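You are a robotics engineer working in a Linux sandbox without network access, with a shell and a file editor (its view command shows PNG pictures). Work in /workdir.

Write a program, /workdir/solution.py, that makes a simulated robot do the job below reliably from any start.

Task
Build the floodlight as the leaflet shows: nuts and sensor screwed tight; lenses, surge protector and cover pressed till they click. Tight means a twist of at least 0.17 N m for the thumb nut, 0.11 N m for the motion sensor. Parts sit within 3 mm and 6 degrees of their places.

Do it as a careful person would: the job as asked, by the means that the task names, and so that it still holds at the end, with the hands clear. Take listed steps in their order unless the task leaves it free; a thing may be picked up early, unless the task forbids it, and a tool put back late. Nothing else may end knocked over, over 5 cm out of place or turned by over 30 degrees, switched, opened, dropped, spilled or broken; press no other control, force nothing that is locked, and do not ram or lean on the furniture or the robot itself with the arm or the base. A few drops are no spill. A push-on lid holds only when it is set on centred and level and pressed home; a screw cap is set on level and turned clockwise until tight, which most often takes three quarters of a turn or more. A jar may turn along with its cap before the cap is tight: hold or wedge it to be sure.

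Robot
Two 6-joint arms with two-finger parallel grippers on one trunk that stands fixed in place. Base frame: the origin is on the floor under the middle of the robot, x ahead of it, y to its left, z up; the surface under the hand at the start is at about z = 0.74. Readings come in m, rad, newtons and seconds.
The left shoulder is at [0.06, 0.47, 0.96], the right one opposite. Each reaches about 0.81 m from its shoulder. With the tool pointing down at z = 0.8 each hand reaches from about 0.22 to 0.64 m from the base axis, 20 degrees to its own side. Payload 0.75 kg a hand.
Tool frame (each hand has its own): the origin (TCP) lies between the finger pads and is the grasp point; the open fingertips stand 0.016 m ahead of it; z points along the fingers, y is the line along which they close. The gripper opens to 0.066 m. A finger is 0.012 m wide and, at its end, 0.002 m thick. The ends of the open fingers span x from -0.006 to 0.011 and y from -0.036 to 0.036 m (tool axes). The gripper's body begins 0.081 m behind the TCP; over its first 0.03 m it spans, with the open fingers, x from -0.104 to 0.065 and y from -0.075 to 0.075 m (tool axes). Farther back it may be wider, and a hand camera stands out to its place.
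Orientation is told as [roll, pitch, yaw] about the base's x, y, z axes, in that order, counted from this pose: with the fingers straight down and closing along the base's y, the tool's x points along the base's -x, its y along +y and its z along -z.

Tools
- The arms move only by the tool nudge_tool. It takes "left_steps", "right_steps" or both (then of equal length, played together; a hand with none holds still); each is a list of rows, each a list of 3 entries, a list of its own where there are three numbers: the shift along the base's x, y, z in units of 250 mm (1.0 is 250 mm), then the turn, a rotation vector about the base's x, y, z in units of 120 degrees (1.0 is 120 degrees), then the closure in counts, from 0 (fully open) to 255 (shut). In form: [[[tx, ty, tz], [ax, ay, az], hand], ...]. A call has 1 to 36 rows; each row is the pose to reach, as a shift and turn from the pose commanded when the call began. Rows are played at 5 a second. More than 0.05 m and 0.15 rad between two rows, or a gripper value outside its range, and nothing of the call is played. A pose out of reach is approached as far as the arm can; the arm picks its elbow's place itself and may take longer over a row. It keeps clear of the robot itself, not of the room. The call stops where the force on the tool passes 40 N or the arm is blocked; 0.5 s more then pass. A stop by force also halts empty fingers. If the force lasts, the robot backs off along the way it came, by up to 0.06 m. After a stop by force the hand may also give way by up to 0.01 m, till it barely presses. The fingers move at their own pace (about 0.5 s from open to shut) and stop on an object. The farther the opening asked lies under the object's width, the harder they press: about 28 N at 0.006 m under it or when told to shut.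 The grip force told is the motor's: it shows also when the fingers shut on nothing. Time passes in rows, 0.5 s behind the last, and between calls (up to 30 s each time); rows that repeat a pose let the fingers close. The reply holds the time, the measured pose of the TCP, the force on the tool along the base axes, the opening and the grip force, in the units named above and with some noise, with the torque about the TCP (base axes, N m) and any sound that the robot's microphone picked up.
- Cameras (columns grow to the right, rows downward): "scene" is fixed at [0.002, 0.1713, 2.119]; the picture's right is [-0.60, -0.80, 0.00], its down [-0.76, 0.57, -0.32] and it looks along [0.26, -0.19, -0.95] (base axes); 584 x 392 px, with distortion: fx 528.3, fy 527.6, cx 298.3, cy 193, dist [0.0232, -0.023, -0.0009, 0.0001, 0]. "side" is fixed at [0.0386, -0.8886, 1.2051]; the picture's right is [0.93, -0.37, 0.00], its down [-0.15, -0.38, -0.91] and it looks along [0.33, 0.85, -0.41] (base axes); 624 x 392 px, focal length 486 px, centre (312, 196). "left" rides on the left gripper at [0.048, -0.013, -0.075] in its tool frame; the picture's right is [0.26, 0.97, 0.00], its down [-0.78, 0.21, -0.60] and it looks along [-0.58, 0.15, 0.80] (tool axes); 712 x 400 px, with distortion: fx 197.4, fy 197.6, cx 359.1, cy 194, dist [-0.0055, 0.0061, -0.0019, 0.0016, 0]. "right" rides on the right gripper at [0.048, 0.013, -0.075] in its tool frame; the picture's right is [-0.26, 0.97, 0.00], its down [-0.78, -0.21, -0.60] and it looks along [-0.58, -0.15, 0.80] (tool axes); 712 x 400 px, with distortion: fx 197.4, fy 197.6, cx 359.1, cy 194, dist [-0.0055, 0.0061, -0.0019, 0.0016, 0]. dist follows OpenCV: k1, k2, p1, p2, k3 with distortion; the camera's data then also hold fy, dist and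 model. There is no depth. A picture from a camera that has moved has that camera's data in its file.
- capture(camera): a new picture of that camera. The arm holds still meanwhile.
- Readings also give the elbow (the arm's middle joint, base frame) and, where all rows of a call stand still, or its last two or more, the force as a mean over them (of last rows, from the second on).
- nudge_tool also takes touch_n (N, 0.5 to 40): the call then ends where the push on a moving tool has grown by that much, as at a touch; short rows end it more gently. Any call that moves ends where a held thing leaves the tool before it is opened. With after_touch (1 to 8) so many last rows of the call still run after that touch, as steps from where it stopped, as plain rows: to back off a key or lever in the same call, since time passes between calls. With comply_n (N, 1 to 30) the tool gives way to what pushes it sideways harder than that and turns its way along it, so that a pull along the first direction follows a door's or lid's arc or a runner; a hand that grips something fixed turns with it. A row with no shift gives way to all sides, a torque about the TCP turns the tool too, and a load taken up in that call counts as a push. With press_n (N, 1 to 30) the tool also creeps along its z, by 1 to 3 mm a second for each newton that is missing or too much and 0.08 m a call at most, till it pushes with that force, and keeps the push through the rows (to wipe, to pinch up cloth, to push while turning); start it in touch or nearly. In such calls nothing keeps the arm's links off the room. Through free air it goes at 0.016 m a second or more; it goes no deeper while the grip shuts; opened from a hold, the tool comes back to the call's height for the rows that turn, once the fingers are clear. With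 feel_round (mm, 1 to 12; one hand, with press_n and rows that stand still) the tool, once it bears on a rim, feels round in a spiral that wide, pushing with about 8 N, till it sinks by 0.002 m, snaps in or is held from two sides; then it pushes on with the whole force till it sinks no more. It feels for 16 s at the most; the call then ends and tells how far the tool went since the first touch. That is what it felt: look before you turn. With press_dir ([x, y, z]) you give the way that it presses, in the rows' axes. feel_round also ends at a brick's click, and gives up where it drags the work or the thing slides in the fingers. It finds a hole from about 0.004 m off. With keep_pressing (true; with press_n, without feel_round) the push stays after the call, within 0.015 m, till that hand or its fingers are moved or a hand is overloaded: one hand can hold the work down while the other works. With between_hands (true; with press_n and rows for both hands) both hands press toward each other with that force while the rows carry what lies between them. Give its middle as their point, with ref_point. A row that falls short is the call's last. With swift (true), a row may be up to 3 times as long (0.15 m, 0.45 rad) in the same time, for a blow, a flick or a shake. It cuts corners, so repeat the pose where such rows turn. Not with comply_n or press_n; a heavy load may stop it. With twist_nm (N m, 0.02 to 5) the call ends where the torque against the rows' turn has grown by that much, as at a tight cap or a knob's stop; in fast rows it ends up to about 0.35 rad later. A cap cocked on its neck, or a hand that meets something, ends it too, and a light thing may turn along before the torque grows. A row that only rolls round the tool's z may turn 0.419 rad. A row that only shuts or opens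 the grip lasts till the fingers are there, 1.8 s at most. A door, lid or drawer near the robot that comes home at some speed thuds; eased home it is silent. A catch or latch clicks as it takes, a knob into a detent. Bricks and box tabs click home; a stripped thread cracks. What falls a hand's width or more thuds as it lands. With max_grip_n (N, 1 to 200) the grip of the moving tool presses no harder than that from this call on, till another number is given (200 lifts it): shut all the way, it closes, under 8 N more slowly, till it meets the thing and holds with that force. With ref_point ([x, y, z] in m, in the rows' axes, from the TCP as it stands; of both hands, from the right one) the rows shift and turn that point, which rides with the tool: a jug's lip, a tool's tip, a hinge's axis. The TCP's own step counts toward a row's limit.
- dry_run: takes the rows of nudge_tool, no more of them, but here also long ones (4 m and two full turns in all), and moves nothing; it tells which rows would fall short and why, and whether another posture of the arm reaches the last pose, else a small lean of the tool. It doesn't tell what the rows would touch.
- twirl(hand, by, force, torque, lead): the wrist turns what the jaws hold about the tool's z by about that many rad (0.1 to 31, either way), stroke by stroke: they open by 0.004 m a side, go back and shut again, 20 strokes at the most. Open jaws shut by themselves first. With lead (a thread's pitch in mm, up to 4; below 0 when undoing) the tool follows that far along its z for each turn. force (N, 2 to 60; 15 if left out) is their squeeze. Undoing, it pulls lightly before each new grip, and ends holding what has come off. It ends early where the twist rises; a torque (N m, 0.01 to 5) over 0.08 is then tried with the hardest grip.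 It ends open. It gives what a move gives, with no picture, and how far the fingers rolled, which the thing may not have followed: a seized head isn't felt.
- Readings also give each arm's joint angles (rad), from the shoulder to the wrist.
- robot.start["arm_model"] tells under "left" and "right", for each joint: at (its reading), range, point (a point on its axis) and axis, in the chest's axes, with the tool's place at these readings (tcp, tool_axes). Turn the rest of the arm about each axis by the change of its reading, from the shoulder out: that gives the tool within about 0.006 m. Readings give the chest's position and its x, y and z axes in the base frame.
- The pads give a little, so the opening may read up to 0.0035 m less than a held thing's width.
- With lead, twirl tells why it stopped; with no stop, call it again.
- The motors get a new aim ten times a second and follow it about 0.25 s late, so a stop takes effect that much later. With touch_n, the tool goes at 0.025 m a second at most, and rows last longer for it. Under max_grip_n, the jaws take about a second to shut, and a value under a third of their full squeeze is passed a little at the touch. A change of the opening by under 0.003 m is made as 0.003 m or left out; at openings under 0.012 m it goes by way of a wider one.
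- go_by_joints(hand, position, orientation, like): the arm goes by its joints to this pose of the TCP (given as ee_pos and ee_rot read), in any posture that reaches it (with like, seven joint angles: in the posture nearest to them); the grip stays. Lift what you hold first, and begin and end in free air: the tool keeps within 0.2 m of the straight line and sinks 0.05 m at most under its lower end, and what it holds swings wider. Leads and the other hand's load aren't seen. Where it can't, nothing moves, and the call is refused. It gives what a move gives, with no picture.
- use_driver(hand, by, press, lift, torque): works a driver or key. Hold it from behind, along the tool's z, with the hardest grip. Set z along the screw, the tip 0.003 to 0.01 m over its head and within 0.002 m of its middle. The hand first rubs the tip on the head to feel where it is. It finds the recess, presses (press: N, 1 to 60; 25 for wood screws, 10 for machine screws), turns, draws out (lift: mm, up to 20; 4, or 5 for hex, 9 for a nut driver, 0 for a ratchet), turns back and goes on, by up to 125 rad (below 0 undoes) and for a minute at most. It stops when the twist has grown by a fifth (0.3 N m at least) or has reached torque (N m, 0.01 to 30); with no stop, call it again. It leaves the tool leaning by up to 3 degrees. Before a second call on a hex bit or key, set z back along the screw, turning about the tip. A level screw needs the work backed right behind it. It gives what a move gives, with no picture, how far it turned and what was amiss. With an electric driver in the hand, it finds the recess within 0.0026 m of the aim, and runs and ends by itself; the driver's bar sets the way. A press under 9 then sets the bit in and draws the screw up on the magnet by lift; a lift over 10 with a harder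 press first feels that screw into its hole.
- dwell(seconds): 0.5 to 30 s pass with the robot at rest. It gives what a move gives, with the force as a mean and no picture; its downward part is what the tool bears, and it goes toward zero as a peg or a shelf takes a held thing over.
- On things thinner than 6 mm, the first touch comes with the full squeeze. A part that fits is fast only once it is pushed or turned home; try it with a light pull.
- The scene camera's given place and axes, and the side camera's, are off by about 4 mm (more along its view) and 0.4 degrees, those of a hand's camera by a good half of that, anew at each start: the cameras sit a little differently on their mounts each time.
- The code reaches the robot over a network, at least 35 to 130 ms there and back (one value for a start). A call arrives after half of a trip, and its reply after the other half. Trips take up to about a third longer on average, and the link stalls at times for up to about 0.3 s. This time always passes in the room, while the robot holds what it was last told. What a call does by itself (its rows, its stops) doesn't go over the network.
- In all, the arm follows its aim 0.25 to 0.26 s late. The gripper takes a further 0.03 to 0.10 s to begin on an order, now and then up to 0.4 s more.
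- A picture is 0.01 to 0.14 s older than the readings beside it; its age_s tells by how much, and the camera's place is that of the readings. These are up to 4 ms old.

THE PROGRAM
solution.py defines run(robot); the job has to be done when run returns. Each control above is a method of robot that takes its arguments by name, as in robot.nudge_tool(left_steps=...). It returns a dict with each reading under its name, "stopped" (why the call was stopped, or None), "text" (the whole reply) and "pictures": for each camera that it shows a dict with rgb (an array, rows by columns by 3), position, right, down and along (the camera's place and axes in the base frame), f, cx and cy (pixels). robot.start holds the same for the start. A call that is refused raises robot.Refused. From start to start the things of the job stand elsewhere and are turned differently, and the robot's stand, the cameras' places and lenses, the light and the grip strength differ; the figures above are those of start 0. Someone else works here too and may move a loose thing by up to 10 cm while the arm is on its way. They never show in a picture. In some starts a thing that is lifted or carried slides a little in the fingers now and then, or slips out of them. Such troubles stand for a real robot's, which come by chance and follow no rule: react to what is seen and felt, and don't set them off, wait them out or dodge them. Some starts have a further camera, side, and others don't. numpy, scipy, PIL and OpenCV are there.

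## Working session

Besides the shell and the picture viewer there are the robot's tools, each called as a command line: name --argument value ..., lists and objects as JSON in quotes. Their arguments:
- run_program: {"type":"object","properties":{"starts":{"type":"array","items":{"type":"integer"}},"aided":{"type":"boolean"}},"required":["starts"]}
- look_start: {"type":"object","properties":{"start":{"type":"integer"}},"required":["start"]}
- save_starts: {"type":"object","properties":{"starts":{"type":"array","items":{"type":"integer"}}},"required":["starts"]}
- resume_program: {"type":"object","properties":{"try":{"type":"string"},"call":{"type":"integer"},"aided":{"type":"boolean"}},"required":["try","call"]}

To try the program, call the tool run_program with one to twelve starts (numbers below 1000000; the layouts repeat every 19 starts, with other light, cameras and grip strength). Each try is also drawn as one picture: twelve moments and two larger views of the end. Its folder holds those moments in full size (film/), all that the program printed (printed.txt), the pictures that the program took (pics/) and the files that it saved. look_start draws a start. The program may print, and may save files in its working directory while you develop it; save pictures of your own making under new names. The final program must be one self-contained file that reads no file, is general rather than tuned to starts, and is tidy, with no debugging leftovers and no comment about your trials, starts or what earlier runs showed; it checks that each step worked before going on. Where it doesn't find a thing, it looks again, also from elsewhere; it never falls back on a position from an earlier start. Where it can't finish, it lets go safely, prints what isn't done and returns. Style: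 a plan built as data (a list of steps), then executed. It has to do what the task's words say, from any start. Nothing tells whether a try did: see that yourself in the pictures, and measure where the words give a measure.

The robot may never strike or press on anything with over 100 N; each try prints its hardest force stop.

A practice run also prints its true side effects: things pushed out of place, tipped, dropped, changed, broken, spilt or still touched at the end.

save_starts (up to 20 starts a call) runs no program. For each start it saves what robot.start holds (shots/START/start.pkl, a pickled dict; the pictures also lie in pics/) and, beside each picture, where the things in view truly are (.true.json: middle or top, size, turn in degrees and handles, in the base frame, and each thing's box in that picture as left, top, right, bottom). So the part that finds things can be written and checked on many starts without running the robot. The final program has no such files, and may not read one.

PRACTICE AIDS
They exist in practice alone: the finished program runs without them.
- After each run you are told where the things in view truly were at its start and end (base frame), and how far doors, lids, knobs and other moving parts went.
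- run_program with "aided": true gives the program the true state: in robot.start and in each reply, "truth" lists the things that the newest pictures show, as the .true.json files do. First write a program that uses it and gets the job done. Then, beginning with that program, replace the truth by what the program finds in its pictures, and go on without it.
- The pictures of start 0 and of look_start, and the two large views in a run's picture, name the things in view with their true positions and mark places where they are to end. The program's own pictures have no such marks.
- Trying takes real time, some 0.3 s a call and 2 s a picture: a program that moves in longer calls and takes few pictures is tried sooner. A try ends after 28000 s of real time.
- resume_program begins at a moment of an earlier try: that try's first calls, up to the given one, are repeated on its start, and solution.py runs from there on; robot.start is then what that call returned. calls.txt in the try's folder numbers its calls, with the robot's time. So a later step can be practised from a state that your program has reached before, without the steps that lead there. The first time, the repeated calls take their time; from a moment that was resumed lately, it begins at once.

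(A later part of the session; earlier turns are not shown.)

```bash
cd /workdir && cat src/d_arm.py
```

```text
# --------------------------------------------------------------------------------------------- arm

JOINTS = [0, 1, 3, 4, 5, 6]
STIFFNESS = np.array([43e3, 265e3, 227e3, 78e3, 37e3, 10.4e3])      # N mm for each radian
ERROR_SIZES = np.r_[np.array([1.5, 0.4, 0.4, 3.5, 3.5, 3.5]) * DEG,  # the joints' zeros
                    8, 8, 2.5,                                       # the arm's place
                    2.5, 2.5, 2.5, np.full(3, 0.3 * DEG)]            # the camera's mount
ROLL_RANGE, WRIST_STRAIN = 155 * DEG, 2.6 * DEG
LIGHT_GRIP, FIRM_GRIP = 9, 200
FULL_OPENING, FINGER_REACH, WRIST_LENGTH, WRIST_REACH = 66.1, 16.0, 200.0, 590.0


class Arm:
    """One arm with its camera. Poses are true ones, as far as the calibration knows them."""

    def __init__(self, robot, name):
        self.robot, self.name = robot, name
        model, chest = robot.start["arm_model"][name], np.array(robot.start["chest position"])
        self.zero = np.array(model["at"])[JOINTS]
        self.axes = unit(np.array(model["axis"])[JOINTS])
        self.pivots = (np.array(model["point"])[JOINTS] + chest) * 1000
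        self.zero_tool = pose((model["tcp"] + chest) * 1000, rotation_vector(np.array(model["tool_axes"]).T))
        self.mount = inverse(self.zero_tool) @ View(robot.start["pictures"][name]).pose
        self.errors, self.covariance = np.zeros(len(ERROR_SIZES)), np.diag(ERROR_SIZES ** 2)
        self.joints = self.zero     # as they are read
        self.aim = self.zero        # as they are meant to be
        self.command = self.zero    # as they are told to be: ahead of the aim by sag, friction and load
        self.load = np.zeros(6)
        self.opening, self.closure, self.grip = FULL_OPENING, 0, FIRM_GRIP
        self.clicked = False
        self.read(robot.start)

    # kinematics

    def forward(self, joints):
        """The tool's pose and its Jacobian for these joint angles."""
        frame, axes, pivots = np.eye(4), [], []
        for axis, pivot, angle in zip(self.axes, self.pivots, joints - self.zero):
            axes.append(frame[:3, :3] @ axis)
            pivots.append(carry(frame, pivot))
            turn = cv2.Rodrigues(axis * angle)[0]
            frame = frame @ pose(pivot - turn @ pivot, turn)
        tool = frame @ self.zero_tool
        return tool, np.c_[np.cross(axes, tool[:3, 3] - pivots), axes].T

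    def tool_at(self, joints, errors):
        return pose(errors[6:9]) @ self.forward(joints + errors[:6])[0]

    def camera_at(self, errors):
        return self.tool_at(self.joints, errors) @ self.mount @ untwist(errors[9:])

    @property
    def tool(self):
        return self.tool_at(self.joints, self.errors)

    def stretch(self, tool):
        """The way from the shoulder to the wrist."""
        return carry(tool, (0, 0, -WRIST_LENGTH)) - self.pivots[1] - self.errors[6:9]

    def roll(self, tool):
        """How far the hand is turned from its middle position, anticlockwise as seen from above."""
        x, y, _ = self.stretch(tool)
        return wrapped(heading(tool @ FINGERS_DOWN) - np.arctan2(y, x))

    def within_reach(self, tool):
        """That pose, leaned towards the shoulder as far as the wrist needs it."""
        for _ in range(120):
            way = self.stretch(tool)
            if np.linalg.norm(way) < WRIST_REACH:
                break
            tool = pose(tool[:3, 3], cv2.Rodrigues(unit(np.cross(way, UP)) * DEG / 2)[0] @ tool[:3, :3])
        return tool

    def solve(self, goal):
        """The joint readings at which the tool has that pose."""
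        joints = self.zero.copy()
        (x, y, _), (start_x, start_y, _) = self.stretch(goal), self.stretch(self.zero_tool)
        joints[0] += self.axes[0, 2] * wrapped(np.arctan2(y, x) - np.arctan2(start_y, start_x))
        joints[5] += self.axes[5, 2] * (self.roll(goal) - self.roll(self.zero_tool))
        for _ in range(50):
            tool, jacobian = self.forward(joints)
            miss = difference(pose(-self.errors[6:9]) @ goal, tool)
            if np.abs(miss).max() < 1e-5:
                return joints - self.errors[:6]
            step = np.linalg.lstsq(jacobian, miss, rcond=None)[0]
            joints += step / max(1, 3 * np.abs(step).max())
        raise Trouble(f"the {self.name} arm doesn't reach {goal[:3, 3].round()}")

    # senses

    def read(self, reply):
        reading = Rotation.from_euler("xyz", reply[f"{self.name}_ee_rot"]).as_matrix()
        self.joints = np.array(reply[f"{self.name}_joint angles"])[JOINTS]
        self.refine_joints(pose(np.array(reply[f"{self.name}_ee_pos"]) * 1000, reading) @ FINGERS_DOWN)
        self.opening = reply[f"{self.name}_gripper_width"] * 1000
        self.listen(reply)

    def listen(self, reply):
        """A part clicks as it goes home, and pops if it comes out again."""
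        for sound in re.findall(r"\b(snap|click|pop)\b", reply["text"]):
            self.clicked = sound != "pop"

    def refine_joints(self, reading):
        """The tool's pose is read more finely than the joints are."""
        weights = np.array([10, 10, 10, 3000, 3000, 3000])
        tool, jacobian = self.forward(self.joints)
        slopes, miss = jacobian * weights[:, None], difference(reading, tool) * weights
        self.joints = self.joints + np.linalg.solve(slopes.T @ slopes + 2e5 * np.eye(6), slopes.T @ miss)

    def look(self):
        reply = self.robot.capture(camera=self.name)
        self.listen(reply)
        view = View(reply["pictures"][self.name])
        self.refine_joints(view.pose @ inverse(self.mount))
        view.pose, view.foreground = self.camera_at(self.errors), [(finger_shape(self.opening), self.tool)]
        return view

    def sighting(self, seen, frame, errors):
        """The twist between a sighting and the pose that these errors foretell, with its slopes."""
        def miss(trial):
            return twist(inverse(self.camera_at(trial) @ seen) @ frame)

        here = miss(errors)
        return here, np.array([(miss(errors + d) - here) / d.sum() for d in np.diag(ERROR_SIZES / 100)]).T

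    def doubt(self, view, frame):
        """The covariance of the place where something at that pose appears."""
        slopes = self.sighting(inverse(view.pose) @ frame, frame, self.errors)[1]
        return slopes @ self.covariance @ slopes.T

    def calibrate(self, view, fit, frame):
        """Learns the arm's errors from the fit of something that truly is at that pose."""
        seen, before = inverse(view.pose) @ fit.pose, self.errors
        self.covariance[6:9, 6:9] += np.diag([0.4, 0.4, 0.2]) ** 2
        noise = fit.covariance + spread(0.15, 0.15, 0.2, 0.12, 0.12, 0.08)
        for _ in range(3):
            miss, slopes = self.sighting(seen, frame, self.errors)
            gain = self.covariance @ slopes.T @ np.linalg.inv(slopes @ self.covariance @ slopes.T + noise)
            self.errors = before - gain @ (miss + slopes @ (before - self.errors))
        self.covariance = self.covariance - gain @ slopes @ self.covariance
        view.pose, view.foreground = self.camera_at(self.errors), [(finger_shape(self.opening), self.tool)]

    # motion

    def lead(self, joints, sense):
        """How far the commands have to be ahead of joints that move in that sense, from -1 to 1."""
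        load = 0.3 + np.linalg.norm(self.stretch(self.forward(joints)[0])[:2]) / 860
        sag, friction = np.array([[0, 3 + 17 * load, 10, 0, 0, 0], [1.5, 15 * load, 6, 0, 0, 0]]) / 1000
        return friction * np.clip(sense, -1, 1) - sag

    def anchor(self):
        """Makes the commanded pose known again; rows only count from it."""
        self.aim, self.command, self.load = self.joints, self.joints, np.zeros(6)
        command = self.joints + self.lead(self.joints, 0)
        tool = self.forward(command)[0] @ FINGERS_DOWN
        self.read(self.robot.go_by_joints(hand=self.name, position=(tool[:3, 3] / 1000).tolist(),
                                          orientation=Rotation.from_matrix(tool[:3, :3]).as_euler("xyz").tolist(),
                                          like=np.insert(command, 2, 0).tolist()))
        self.command = command

    def play(self, commands, step=45.0, turn=0.125, rest=0, **options):
        """Leads the commanded pose along straight lines through these joint angles."""
        origin, rows = self.forward(self.command)[0], []
        for first, second in zip([self.command, *commands], commands):
            start, middle, end = (self.forward(joints)[0] for joints in (first, (first + second) / 2, second))
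            angle = np.linalg.norm(difference(middle, start)[3:]) + np.linalg.norm(difference(end, middle)[3:])
            count = int(max(np.linalg.norm(end[:3, 3] - start[:3, 3]) / step, angle / turn)) + 1
            for share in np.arange(1, count + 1) / count:
                tool = self.forward(first + share * (second - first))[0]
                tool[:3, 3] = start[:3, 3] + share * (end[:3, 3] - start[:3, 3])
                change = difference(tool, origin)
                rows.append([(change[:3] / 250).tolist(), (change[3:] / (120 * DEG)).tolist(), self.closure])
        rows += rows[-1:] * rest
        if len(rows) > 36:
            commands = commands if len(commands) > 1 else [(self.command + commands[0]) / 2, *commands]
            self.play(commands[:len(commands) // 2], step, turn)
            self.play(commands[len(commands) // 2:], step, turn, rest, **options)
            return
        reply = self.robot.nudge_tool(**{f"{self.name}_steps": rows}, **options)
        self.read(reply)
        self.command = commands[-1]
        if reply["stopped"] or "out of reach" in reply["text"]:
            self.anchor()
        if reply["stopped"]:
            raise Trouble(f"the {self.name} arm has {reply['stopped']}")

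    def move(self, *goals, **options):
        """Goes through free air along straight lines."""
        commands = []
        for goal in goals:
            before, self.aim = self.aim, self.solve(self.within_reach(goal))
            commands.append(self.aim + self.lead(self.aim, 1000 * (self.aim - before)))
        self.load = np.zeros(6)
        self.play(commands, **options)

    def travel(self, goal, height):
        """Goes to a pose with the tool at least that high on its way across."""
        self.move(*[raised(tool, height - tool[2, 3]) for tool in (self.tool, goal) if tool[2, 3] < height - 3],
                  goal, rest=1)

    def way(self, goal, step):
        """Poses on the straight way to that one, both ends included."""
        start, turn = self.tool[:3, 3], self.solve(self.within_reach(goal)) - self.joints
        return [pose(start + share * (goal[:3, 3] - start), self.tool_at(self.joints + share * turn, self.errors)[:3, :3])
                for share in np.linspace(0, 1, 2 + int(apart(self.tool, goal) / step))]

    def miss(self, goal, point):
        """The way that a point of the tool's frame still has to go: x, y, z and the turn about z."""
        return difference(goal @ pose(point), self.tool @ pose(point))[[0, 1, 2, 5]]

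    def within(self, goal, point, aside, upright):
        miss = self.miss(goal, point)
        return max(np.linalg.norm(miss[:2]), abs(miss[3]) * 80) < aside and abs(miss[2]) < upright

    def steer(self, goal, point, gain=0.7, slack=0.0, step=6.0, force=0.0):
        """One small step of that point: the shoulder sets its height, the wrist all else."""
        jacobian = self.forward(self.joints + self.errors[:6])[1]
        jacobian[:3] += np.cross(jacobian[3:].T, self.tool[:3, :3] @ point).T
        slopes, miss = jacobian[[0, 1, 2, 5]], self.miss(goal, point)
        way = np.clip(miss * (gain, gain, abs(miss[2]) > slack, gain), -step, step)
        swing = np.linalg.solve(slopes[:, [1, 3, 4, 5]], way)[0] * (way[2] != 0)
        change = np.eye(6)[1] * (self.joints[1] + swing - self.aim[1])
        drift = slopes[:, 1] * (change[1] + gain * (swing - change[1]))
        change[3:] = np.linalg.solve(slopes[[0, 1, 3], 3:], (way - drift)[[0, 1, 3]])
        strain = (self.command - self.load - self.joints)[3:]
        change[3:] = np.clip(change[3:], -WRIST_STRAIN - strain, WRIST_STRAIN - strain)
        lead = self.command - self.aim - self.load
        self.aim, self.load = self.aim + change, -force * jacobian[2] / STIFFNESS
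        senses = [np.sign(force or -way[2])] * 2 if force or way[2] else (-0.35, 0.35)
        lead[1] = np.clip(self.command[1] - self.joints[1], *(self.lead(self.aim, sense)[1] for sense in senses))
        self.play([self.aim + lead + self.load], step=8, rest=int(force > 5))
        return self.miss(goal, point)

    def bear(self, force):
        """Stays where it is and pushes down with that force."""
        self.steer(self.tool, (0, 0, 0), gain=0, slack=1, force=force)

    def settle(self, goal, point, aside, upright, tries=7):
        """Steers till the point is within these distances."""
        for _ in range(tries):
            if not self.within(goal, point, aside, upright):
                self.steer(goal, point, slack=upright, step=8)

    def lower(self, goal, point):
        """Lowers the point till it rests, and insists only while it is in line; gives the way that is left."""
        height, aside, stalls = np.inf, 0.0, 0
        while height > 0.3 and stalls < (2 if aside < 1.4 else 1):
            self.steer(raised(goal, -2), point, gain=0, step=5, force=1 + 3 * stalls)
            miss = self.miss(goal, point)
            stalls = stalls + 1 if height + miss[2] < 0.6 else 0
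            height, aside = -miss[2], np.linalg.norm(miss[:2])
        return max(height, 0) + aside

    def spin(self, angle):
        """Rolls the hand anticlockwise; gives the clockwise twist, in newton metres, with which it ends."""
        change = np.eye(6)[5] * angle * np.sign(self.axes[5, 2])
        self.aim = self.aim + change
        self.play([self.command + change], turn=0.4, rest=1)
        return (self.joints - self.command)[5] * np.sign(self.axes[5, 2]) * STIFFNESS[5] / 1000

    def open(self, width, rest=1):
        self.closure = int(255 * np.clip(1 - width / FULL_OPENING, 0, 1))
        self.play([self.command], rest=rest, max_grip_n=self.grip)

    def squeeze(self, grip):
        """Shuts the fingers with at most so many newtons."""
        if (self.closure, self.grip) != (255, grip):
            self.grip = grip
            self.open(0, rest=2)
```

```bash
cd /workdir && sed -n 172,300p src/g_job.py
```

```text
                  | (platform_distance(carry(as_read, points)) < 7)] = np.inf
            way.cost, way.frame = costs.min(), frames[costs.argmin()]
        return ways

    def ways(self, thing, frame, gap):
        return [way for arm in self.arms for way in self.approaches(arm, thing, frame, gap)]

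    def leg(self, thing, step):
        """The approaches for a part's next move, and whether it ends at the seat or on the table."""
        starts, ends = self.ways(thing, thing.pose, 6), self.ways(thing, self.table.body.pose @ level(*step.seat), 3)
        for way in ends:
            way.cost = way.cost * (3 if step.turns else 1) + 60 * (abs(way.lean) > step.lean)
        cost, start, end = route(starts, ends)
        last = True
        for spot in self.table.free_spots(thing, self.arms) if cost > RELAY_COST else ():
            ways = self.ways(thing, spot, 6)
            first = route(starts, ways)
            total = RELAY_COST + first[1].cost + first[2].cost / 2 + route(ways, ends)[0]
            if total < cost:
                cost, start, end, last = total, *first[1:], False
        if cost > 200:
            self.table.mistakes.append(thing)
            raise Trouble(f"no hand can take the {thing.kind.name} to its seat")
        return start, end, last

    def refuge(self, thing, approach):
        """A pose on the table at which a part that is held like that can be left."""
        ways = [way for spot in self.table.free_spots(thing, [approach.arm])
                for way in self.approaches(approach.arm, thing, spot, 6) if way.lean == approach.lean]
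        return min(ways, key=lambda way: way.cost + apart(way.frame, thing.pose) / 100).frame


# --------------------------------------------------------------------------------------------- job

OVER_PARTS, OVER_BODY = TABLE + 45, TABLE + 74
FINGERTIPS = (0, 0, 12)
PROBES = [(0, 0), (0, 0), (1, 0), (0, 1), (-1, 0), (0, -1)]
PUSHES = (12, 18, 24)
ATTEMPTS = 12


class Job:
    """The skills that build the floodlight."""

    def __init__(self, robot):
        self.robot = robot
        self.arms = [Arm(robot, "left"), Arm(robot, "right")]
        self.table = Table()
        self.planner = Planner(self.table, self.arms)
        self.arm = None         # the arm that is over the table
        self.held = None        # the part in its fingers, with its pose in the tool's frame
        self.step = None        # the step at hand
        self.before = None      # the fixed camera's view as that began
        self.approach = None    # how the hand is to be at the seat, in the body's frame
        self.seat = None        # the seat's pose as last seen, turned to suit the hand
        self.placed = False     # whether the part is on its seat
        self.turned = 0.0       # how far it is screwed on

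    # looking about

    def use(self, arm):
        """Only one arm is over the table at a time."""
        if self.arm not in (arm, None):
            self.park(self.arm)
        self.arm = arm

    def park(self, arm):
        side = np.sign(arm.pivots[1, 1])
        arm.travel(level(300, 600 * side, TABLE + 270, 0.4 * side) @ FINGERS_DOWN, TABLE + 170)

    def overview(self):
        self.use(None)
        view = View(self.robot.capture(camera="scene")["pictures"]["scene"])
        self.table.find_fixtures(Chart(view))
        return view

    def close_ups(self):
        """The table, piece by piece, as the hands see it."""
        for arm in self.arms:
            self.use(arm)
            side, arm.closure = np.sign(arm.pivots[1, 1]), 0
            for x, y in ((280, 400), (500, 400), (500, 120), (280, 120)):
                arm.travel(level(x, y * side, TABLE + 190) @ pose(turn=(0, -0.4, 0)) @ FINGERS_DOWN, TABLE + 170)
                yield Chart(arm.look(), (x + 40, y * side), (170, 200))

    def survey(self, kind):
        """Finds the loose parts, less and less strictly; gives one of that kind, a stray one first."""
        table, view, close_ups = self.table, self.overview(), self.close_ups()
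        table.loose = []
        table.find_parts(Chart(view), 0.76, 2)
        plain = list(table.loose)
        if self.before:
            table.find_parts(Chart(view), 0.4, 40, Chart(self.before))
        table.find_parts(Chart(view), 0.7, 7)
        self.before = self.before or view
        while not any(thing.kind is kind for thing in table.loose):
            chart = next(close_ups, None)
            if chart is None:
                raise Trouble(f"no {kind.name} is found")
            if not table.body:
                table.find_fixtures(chart)
            table.find_parts(chart, 0.7, 7)
        return min((thing for thing in table.loose if thing.kind is kind),
                   key=lambda thing: (thing in plain, thing.pose[1, 3]))

    def sight_body(self, view, parts=(), extra=()):
        """Fits the body, which these parts may hide and which may have slid."""
        frame = self.table.body.pose
        doubt = self.arm.doubt(view, frame)
        guesses = [(frame, doubt + spread(way, way, 1, 0.3, 0.3, way / 3)) for way in (1.5, 6, 14)]
        return view.find([[*self.table.assembly, *extra]], guesses, [(MAT_SHAPE, self.table.mat.pose), *parts])

    def sight_seat(self, view, part):
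        """Sees where the seat is now, with the step's part at about that pose."""
        fit = self.sight_body(view, [(self.step.kind.looks[0], part)])
        if fit.score < 0.5:
            raise Trouble("the body isn't seen")
        self.seat = fit.pose @ self.approach.frame
        self.table.body.pose = level(*fit.pose[:2, 3], TABLE, heading(fit.pose))

    def sight_part(self, view):
        """Sees how the part sits in the fingers; it may have slid or swivelled between them."""
        kind, part, lever = self.held.kind, self.part(), np.eye(6)
        lever[1, 3] = kind.tips + 4
        firm = kind.doubt(0.4, 1.5, 1, 2.5 if kind.turns < ROUND else 0.3, 0.4, 0.5)
        slid = lever @ kind.doubt(0.4, 3.5, 3, 6, 0.5, 0.5) @ lever.T
        fit = view.find(kind.looks, [(part, firm), (part, slid)], self.table.scene())
        self.held.pose = inverse(self.arm.tool) @ fit.pose
        if fit.score < 0.45 or (kind.turns == ROUND and not near(fit.pose, part, 5, 4 * DEG)):
```

```bash
cd /workdir && cat src/a_geom.py src/e_plan.py src/c_vision.py
```

```text
"""Builds the floodlight in the order of its leaflet.

The fixed camera tells roughly where things lie. Each hand camera then fits edge models to what it
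sees: the floodlight's body and the fingers calibrate the arm, and the part in the fingers tells how
it is held. The soft joints are steered one by one across their friction.

Lengths are millimetres, angles radians and poses 4 x 4 matrices. A part's frame has its origin in
the middle of its underside, z up and y along its longer side.
"""
import contextlib
import itertools
import re
from dataclasses import dataclass, replace

import cv2
import numpy as np
from scipy.optimize import linear_sum_assignment, linprog
from scipy.spatial import ConvexHull
from scipy.spatial.transform import Rotation

DEG = np.pi / 180
TABLE = 740.0
UP = np.array([0.0, 0.0, 1.0])


class Trouble(Exception):
    """A step has not worked."""


# ---------------------------------------------------------------------------------------- geometry

def pose(shift=(0, 0, 0), turn=(0, 0, 0)):
    """The pose with that origin and that rotation vector or matrix."""
    result = np.eye(4)
    turn = np.array(turn, float)
    result[:3, :3] = turn if turn.ndim == 2 else cv2.Rodrigues(turn)[0]
    result[:3, 3] = shift
    return result


def level(x, y, z, yaw=0.0):
    return pose((x, y, z), (0, 0, yaw))


def raised(frame, height):
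    return level(0, 0, height) @ frame


def inverse(frame):
    return pose(-frame[:3, 3] @ frame[:3, :3], frame[:3, :3].T)


def carry(frame, points):
    return np.asarray(points) @ frame[:3, :3].T + frame[:3, 3]


def rotation_vector(matrix):
    return Rotation.from_matrix(matrix[:3, :3]).as_rotvec()


def twist(frame):
    """A pose as six numbers: its shift and its rotation vector."""
    return np.r_[frame[:3, 3], rotation_vector(frame)]


def untwist(six):
    return pose(six[:3], six[3:])


def difference(goal, start):
    """The shift and the turn from one pose to another, along the base's axes."""
    return np.r_[goal[:3, 3] - start[:3, 3], rotation_vector(goal[:3, :3] @ start[:3, :3].T)]


def heading(frame):
    return np.arctan2(frame[1, 0], frame[0, 0])


def wrapped(angle):
    return (angle + np.pi) % (2 * np.pi) - np.pi


def slant(frame):
    return np.arccos(np.clip(frame[2, 2], -1, 1))


def apart(first, second):
    """The distance between two poses as seen from above."""
    return np.linalg.norm(first[:2, 3] - second[:2, 3])


def near(first, second, distance, angle):
    miss = difference(first, second)
    return np.linalg.norm(miss[:3]) < distance and np.linalg.norm(miss[3:]) < angle


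def unit(vectors):
    return vectors / (np.linalg.norm(vectors, axis=-1, keepdims=True) + 1e-12)


def spread(x, y, z, roll, pitch, yaw):
    """The covariance of a twist from its deviations in millimetres and degrees."""
    return np.diag([x, y, z, roll * DEG, pitch * DEG, yaw * DEG]) ** 2


FINGERS_DOWN = pose(turn=(0, np.pi, 0))


# -------------------------------------------------------------------------------------------- plan

@dataclass(eq=False)
class Kind:
    """A kind of part; the fingers close across its width."""
    name: str
    looks: list         # the shapes as which it may show
    size: tuple         # width, length, height
    tips: float         # how far over its underside the fingertips hold it
    turns: int          # how many turns about its upright axis leave it the same
    rest: float = 0.0   # how far over the table it waits
    traits: tuple = ()  # for a small part, the range of each of the traits that Chart.traits tells

    def mismatch(self, traits):
        return np.linalg.norm((traits - np.clip(traits, *np.transpose(self.traits))) / TRAIT_UNITS)

    def underside(self, step):
        """Points all over its underside."""
        xs, ys = (np.linspace(-side / 2, side / 2, 2 + int(side / step)) for side in self.size[:2])
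        return np.array(list(itertools.product(xs, ys, [0.0])))

    def doubt(self, x, y, z, roll, pitch, yaw):
        return spread(x, y, z, roll, pitch, yaw if self.turns < ROUND else 0.01)


ROUND = 24
TRAIT_UNITS = np.array([0.06, 0.06, 15, 1.5, 0.04])
BOARD = Kind("diode board", BOARD_LOOKS, (44, 200, 3), -4.0, 2, rest=16)
PLATE = Kind("lens plate", PLATE_LOOKS, (40, 200, 6), 0.0, 2, rest=16)
NUT = Kind("thumb nut", NUT_LOOKS, (24.5, 24.5, 13), 4.0, ROUND,
           traits=((0, 0.6), (0.1, 1.3), (50, 99), (14, 25), (0, 0.2)))
LENS = Kind("lens", LENS_LOOKS, (24, 24, 18), 9.0, ROUND,
            traits=((0.97, 1.1), (0.06, 0.22), (62, 99), (22.5, 24.8), (0, 0.06)))
SURGE = Kind("surge protector", SURGE_LOOKS, (24, 24, 24), 12.0, 4,
             traits=((0.6, 1.3), (-1.5, -0.15), (35, 99), (0, 30), (0, 1)))
DRIVER = Kind("lamp driver", DRIVER_LOOKS, (36, 70, 22), 11.0, 2)
COVER = Kind("gear cover", COVER_LOOKS, (48, 121, 30), 14.0, 2)
SENSOR = Kind("motion sensor", SENSOR_LOOKS, (32, 32, 29), 4.5, ROUND,
              traits=((0.95, 1.1), (0.05, 0.26), (15, 50), (26, 31), (0, 0.1)))
MAT = Kind("body on its mat", [MAT_SHAPE + BODY_SHAPE], (200, 320, 3), 0, 1)
BODY = Kind("body", [BODY_SHAPE], (150, 270, 23), 0, 1)
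RACK = Kind("rack", [RACK_SHAPE], (165, 140, 16), 0, 2)
LEAFLET = Kind("leaflet", [LEAFLET_SHAPE], (600, 430, 120), 0, 1)


@dataclass(eq=False)
class Step:
    """One part to be put on the body."""
    kind: Kind
    seat: tuple         # where its underside ends, in the body's frame
    entry: float        # the height at which it meets what guides it
    left: float         # how near its seat it is once it is guided
    fastening: str      # "lay", "press" or "screw"
    lean: float         # how far the hand may lean at the seat
    torque: float = 0   # the twist, in newton metres, at which it is tight
    turns: float = 0    # how many turns its thread runs freely


PLAN = [
    Step(BOARD, (ROW_X, 0, PAD_Z), STUD_Z, 7, "lay", 23 * DEG),
    Step(PLATE, (ROW_X, 0, PAD_Z + 3), STUD_Z, 7, "lay", 23 * DEG),
    *[Step(NUT, (ROW_X, y, PAD_Z + 9), STUD_Z, 7.4, "screw", 5 * DEG, 0.17, 6) for y in (-STUD_Y, STUD_Y)],
    *[Step(LENS, (ROW_X, n * LENS_PITCH, PAD_Z + 3), PAD_Z + 9, 3.3, "press", 17 * DEG) for n in range(-2, 3)],
    Step(SURGE, (38, 6, FLOOR_Z), POCKET_Z, 3.5, "press", 17 * DEG),
    Step(DRIVER, (38, 68, FLOOR_Z), POCKET_Z, 2.9, "lay", 23 * DEG),
    Step(COVER, (38, 48.5, FLOOR_Z), FLOOR_Z + 24, 8.5, "press", 17 * DEG),
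    Step(SENSOR, (38, -72, BOSS_Z), BOSS_Z + 9.5, 8.5, "screw", 9 * DEG, 0.11, 3),
]


@dataclass(eq=False)
class Thing:
    """A part where it was last seen."""
    kind: Kind
    pose: np.ndarray

    def distance(self, points):
        """How far these points are from it."""
        local, size = carry(inverse(self.pose), points), np.array(self.kind.size)
        radius = size[0] / 2 * (self.kind.turns == ROUND)
        aside = np.linalg.norm(np.maximum(np.abs(local[..., :2]) - size[:2] / 2 + radius, 0), axis=-1) - radius
        return np.maximum(aside, local[..., 2] - size[2])


# ------------------------------------------------------------------------------------------ vision

CHANNELS = np.array([[1 / 3, 1 / 3, 1 / 3], [1.2, -1.2, 0], [0.6, 0.6, -1.2]])


@dataclass
class Edges:
    """Samples on the visible edges of a shape."""
    points: np.ndarray      # in the shape's frame
    pixels: np.ndarray
    normals: np.ndarray     # across the edge, in the picture
    contrast: np.ndarray    # the change of the channels that is expected along the normal
    slopes: np.ndarray      # pixels along the normal for each part of the shape's twist


@dataclass
class Fit:
    """Where a shape was found, how surely, and which share of its edges the picture bears out."""
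    pose: np.ndarray
    covariance: np.ndarray
    score: float
    shape: list


def sample(image, pixels):
    grid = pixels.reshape(len(pixels), -1, 2).astype(np.float32)
    values = cv2.remap(image, grid, None, cv2.INTER_LINEAR, borderMode=cv2.BORDER_REPLICATE)
    return values.reshape(pixels.shape[:-1] + image.shape[2:])


class View:
    """A picture with its camera."""

    def __init__(self, picture):
        axes = np.array([picture["right"], picture["down"], picture["along"]]).T
        self.pose = pose(np.array(picture["position"]) * 1000, rotation_vector(axes))
        self.focal = np.array([picture["f"], picture.get("fy", picture["f"])])
        self.centre = np.array([picture["cx"], picture["cy"]])
        self.distortion = picture.get("dist", np.zeros(5))
        self.rgb = np.asarray(picture["rgb"], np.float32)
        self.channels = (self.rgb @ CHANNELS.T).astype(np.float32)
        self.foreground = []

    def project(self, points):
        local = carry(inverse(self.pose), points)
        depth = np.maximum(local[..., 2], 1e-3)
        x, y = np.clip(local[..., 0] / depth, -3, 3), np.clip(local[..., 1] / depth, -3, 3)
        (k1, k2, p1, p2, k3), r = self.distortion, x * x + y * y
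        gain = 1 + r * (k1 + r * (k2 + r * k3))
        return self.centre + self.focal * np.stack([x * gain + 2 * p1 * x * y + p2 * (r + 2 * x * x),
                                                    y * gain + 2 * p2 * x * y + p1 * (r + 2 * y * y)], -1)

    def shows(self, pixels):
        return ((pixels > 4) & (pixels < np.array(self.rgb.shape[1::-1]) - 5)).all(-1)

    def edges(self, shape, frame, scene):
        """The edges that the shape should show at that pose among the other things."""
        eye = carry(inverse(frame), self.pose[:3, 3])
        step = 4 * np.linalg.norm(eye) / self.focal[0]
        points, tangents = map(np.vstack, zip(*[c for solid in shape for c in solid.curves(eye, step)]))
        seen = self.shows(self.project(carry(frame, points)))
        points, tangents = points[seen], tangents[seen]
        across = unit(np.cross(points - eye, tangents))
        pixels = self.project(carry(frame, points))
        motion = np.stack([self.project(carry(frame, points + d)) - pixels for d in np.eye(3) / 20], -1) * 20
        normals = unit(np.einsum("nij,nj->ni", motion, tangents))[:, ::-1] * (1, -1)
        normals *= np.sign(np.einsum("ni,nij,nj->n", normals, motion, across))[:, None]
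        slopes = np.einsum("ni,nij->nj", normals, motion)
        rays = np.vstack([unit(points - eye) + side * across for side in (3e-4, -3e-4)]) @ frame[:3, :3].T
        depth, colour = cast([(shape, frame), *scene, *self.foreground], self.pose[:3, 3], rays)
        contrast = (colour[:len(points)] - colour[len(points):]) @ CHANNELS.T
        keep = depth.reshape(2, -1).min(0) > np.linalg.norm(points - eye, axis=1) - 1.2
        keep &= np.linalg.norm(contrast, axis=1) > 12
        return Edges(points[keep], pixels[keep], normals[keep], contrast[keep],
                     np.c_[slopes, np.cross(points, slopes)][keep])

    def measure(self, edges, reach):
        """How far along its normal each edge really lies, and how strong it is."""
        steps = np.arange(-reach - 1.5, reach + 1.6, 0.5)
        normals = edges.normals[:, None, None]
        pixels = (edges.pixels[:, None, None] + normals * steps[:, None, None]
                  + normals[..., ::-1] * (1, -1) * np.array([[-1.5], [-0.5], [0.5], [1.5]]))
        profile = np.einsum("nsc,nc->ns", sample(self.channels, pixels).mean(2), unit(edges.contrast))
        rise = (profile[:, 4:] + profile[:, 3:-1] - profile[:, 1:-3] - profile[:, :-4]) / 3
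        before, here, after, steps = rise[:, :-2], rise[:, 1:-1], rise[:, 2:], steps[3:-3]
        peaks = np.where((here >= before) & (here > after), np.maximum(here, 0), 0)
        offsets = steps + 0.25 * np.clip((before - after) / np.minimum(before - 2 * here + after, -1e-6), -1, 1)
        best = np.arange(len(peaks)), (peaks * np.exp(-(steps / reach) ** 2)).argmax(1)
        return offsets[best], peaks[best]

    def search(self, edges, frame, covariance, blur):
        """The twist, drawn from that covariance, under which the edges suit the picture best."""
        random = np.random.default_rng(0)
        chosen = random.permutation(len(edges.points))[:250]
        points, wanted = edges.points[chosen], unit(edges.contrast[chosen])
        wanted = np.c_[wanted * edges.normals[chosen, :1], wanted * edges.normals[chosen, 1:]]
        weights = np.minimum(np.linalg.norm(edges.contrast[chosen], axis=1), 120)
        mean = np.zeros(6)
        for sigma in np.geomspace(blur, 1.0, int(3 + blur)):
            smooth = cv2.GaussianBlur(self.channels, (0, 0), sigma) * (sigma / 8)
            twists = random.multivariate_normal(mean, covariance, 600)
            moved = points @ Rotation.from_rotvec(-twists[:, 3:]).as_matrix() + twists[:, None, :3]
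            pixels = self.project(carry(frame, moved))
            rise = np.concatenate([sample(cv2.Sobel(smooth, -1, *d), pixels) for d in ((1, 0), (0, 1))], -1)
            best = twists[np.argsort(np.tanh((rise * wanted).sum(2) / 14) @ weights)[-40:]]
            mean, covariance = best.mean(0), 1.3 * np.cov(best.T)
        return mean

    def fit(self, shape, frame, covariance, scene=()):
        """Finds a shape near the expected pose; the covariance is that of a twist in its own frame."""
        edges = self.edges(shape, frame, scene)
        if len(edges.points) < 8:
            return Fit(frame, covariance, 0.0, shape)
        doubt = np.sqrt(np.einsum("ni,ij,nj->n", edges.slopes, covariance, edges.slopes).mean())
        change = self.search(edges, frame, covariance, min(0.7 * doubt, 7)) if doubt > 2 else np.zeros(6)
        prior = np.linalg.inv(covariance)
        for reach in (4, 3, 2, 2):
            edges = self.edges(shape, frame @ untwist(change), scene)
            if len(edges.points) < 8:
                return Fit(frame, covariance, 0.0, shape)
            offsets, strength = self.measure(edges, reach)
            misses = offsets
            for _ in range(6):
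                weights = 1.5 * strength ** 2 / (strength ** 2 + 100) / (1 + (4 * misses / reach) ** 2)
                information = prior + edges.slopes.T @ (edges.slopes * weights[:, None])
                step = np.linalg.solve(information, edges.slopes.T @ (weights * offsets) - prior @ change)
                misses = offsets - edges.slopes @ step
            change = change + step
        borne_out = np.clip(strength / 6 - 0.3, 0, 1) * np.clip(2 - 1.5 * np.abs(misses), 0, 1)
        score = np.average(borne_out, weights=np.minimum(np.linalg.norm(edges.contrast, axis=1), 80))
        return Fit(frame @ untwist(change), np.linalg.inv(information), score, shape)

    def find(self, looks, guesses, scene=()):
        """Tries guesses, each a pose and a covariance, till one convinces; a later one has to be clearly better."""
        best = None
        for frame, covariance in guesses:
            fit = max((self.fit(shape, frame, covariance, scene) for shape in looks), key=lambda fit: fit.score)
            if best is None or fit.score > best.score + 0.1:
                best = fit
            if best.score > 0.75:
                break
        return best
```

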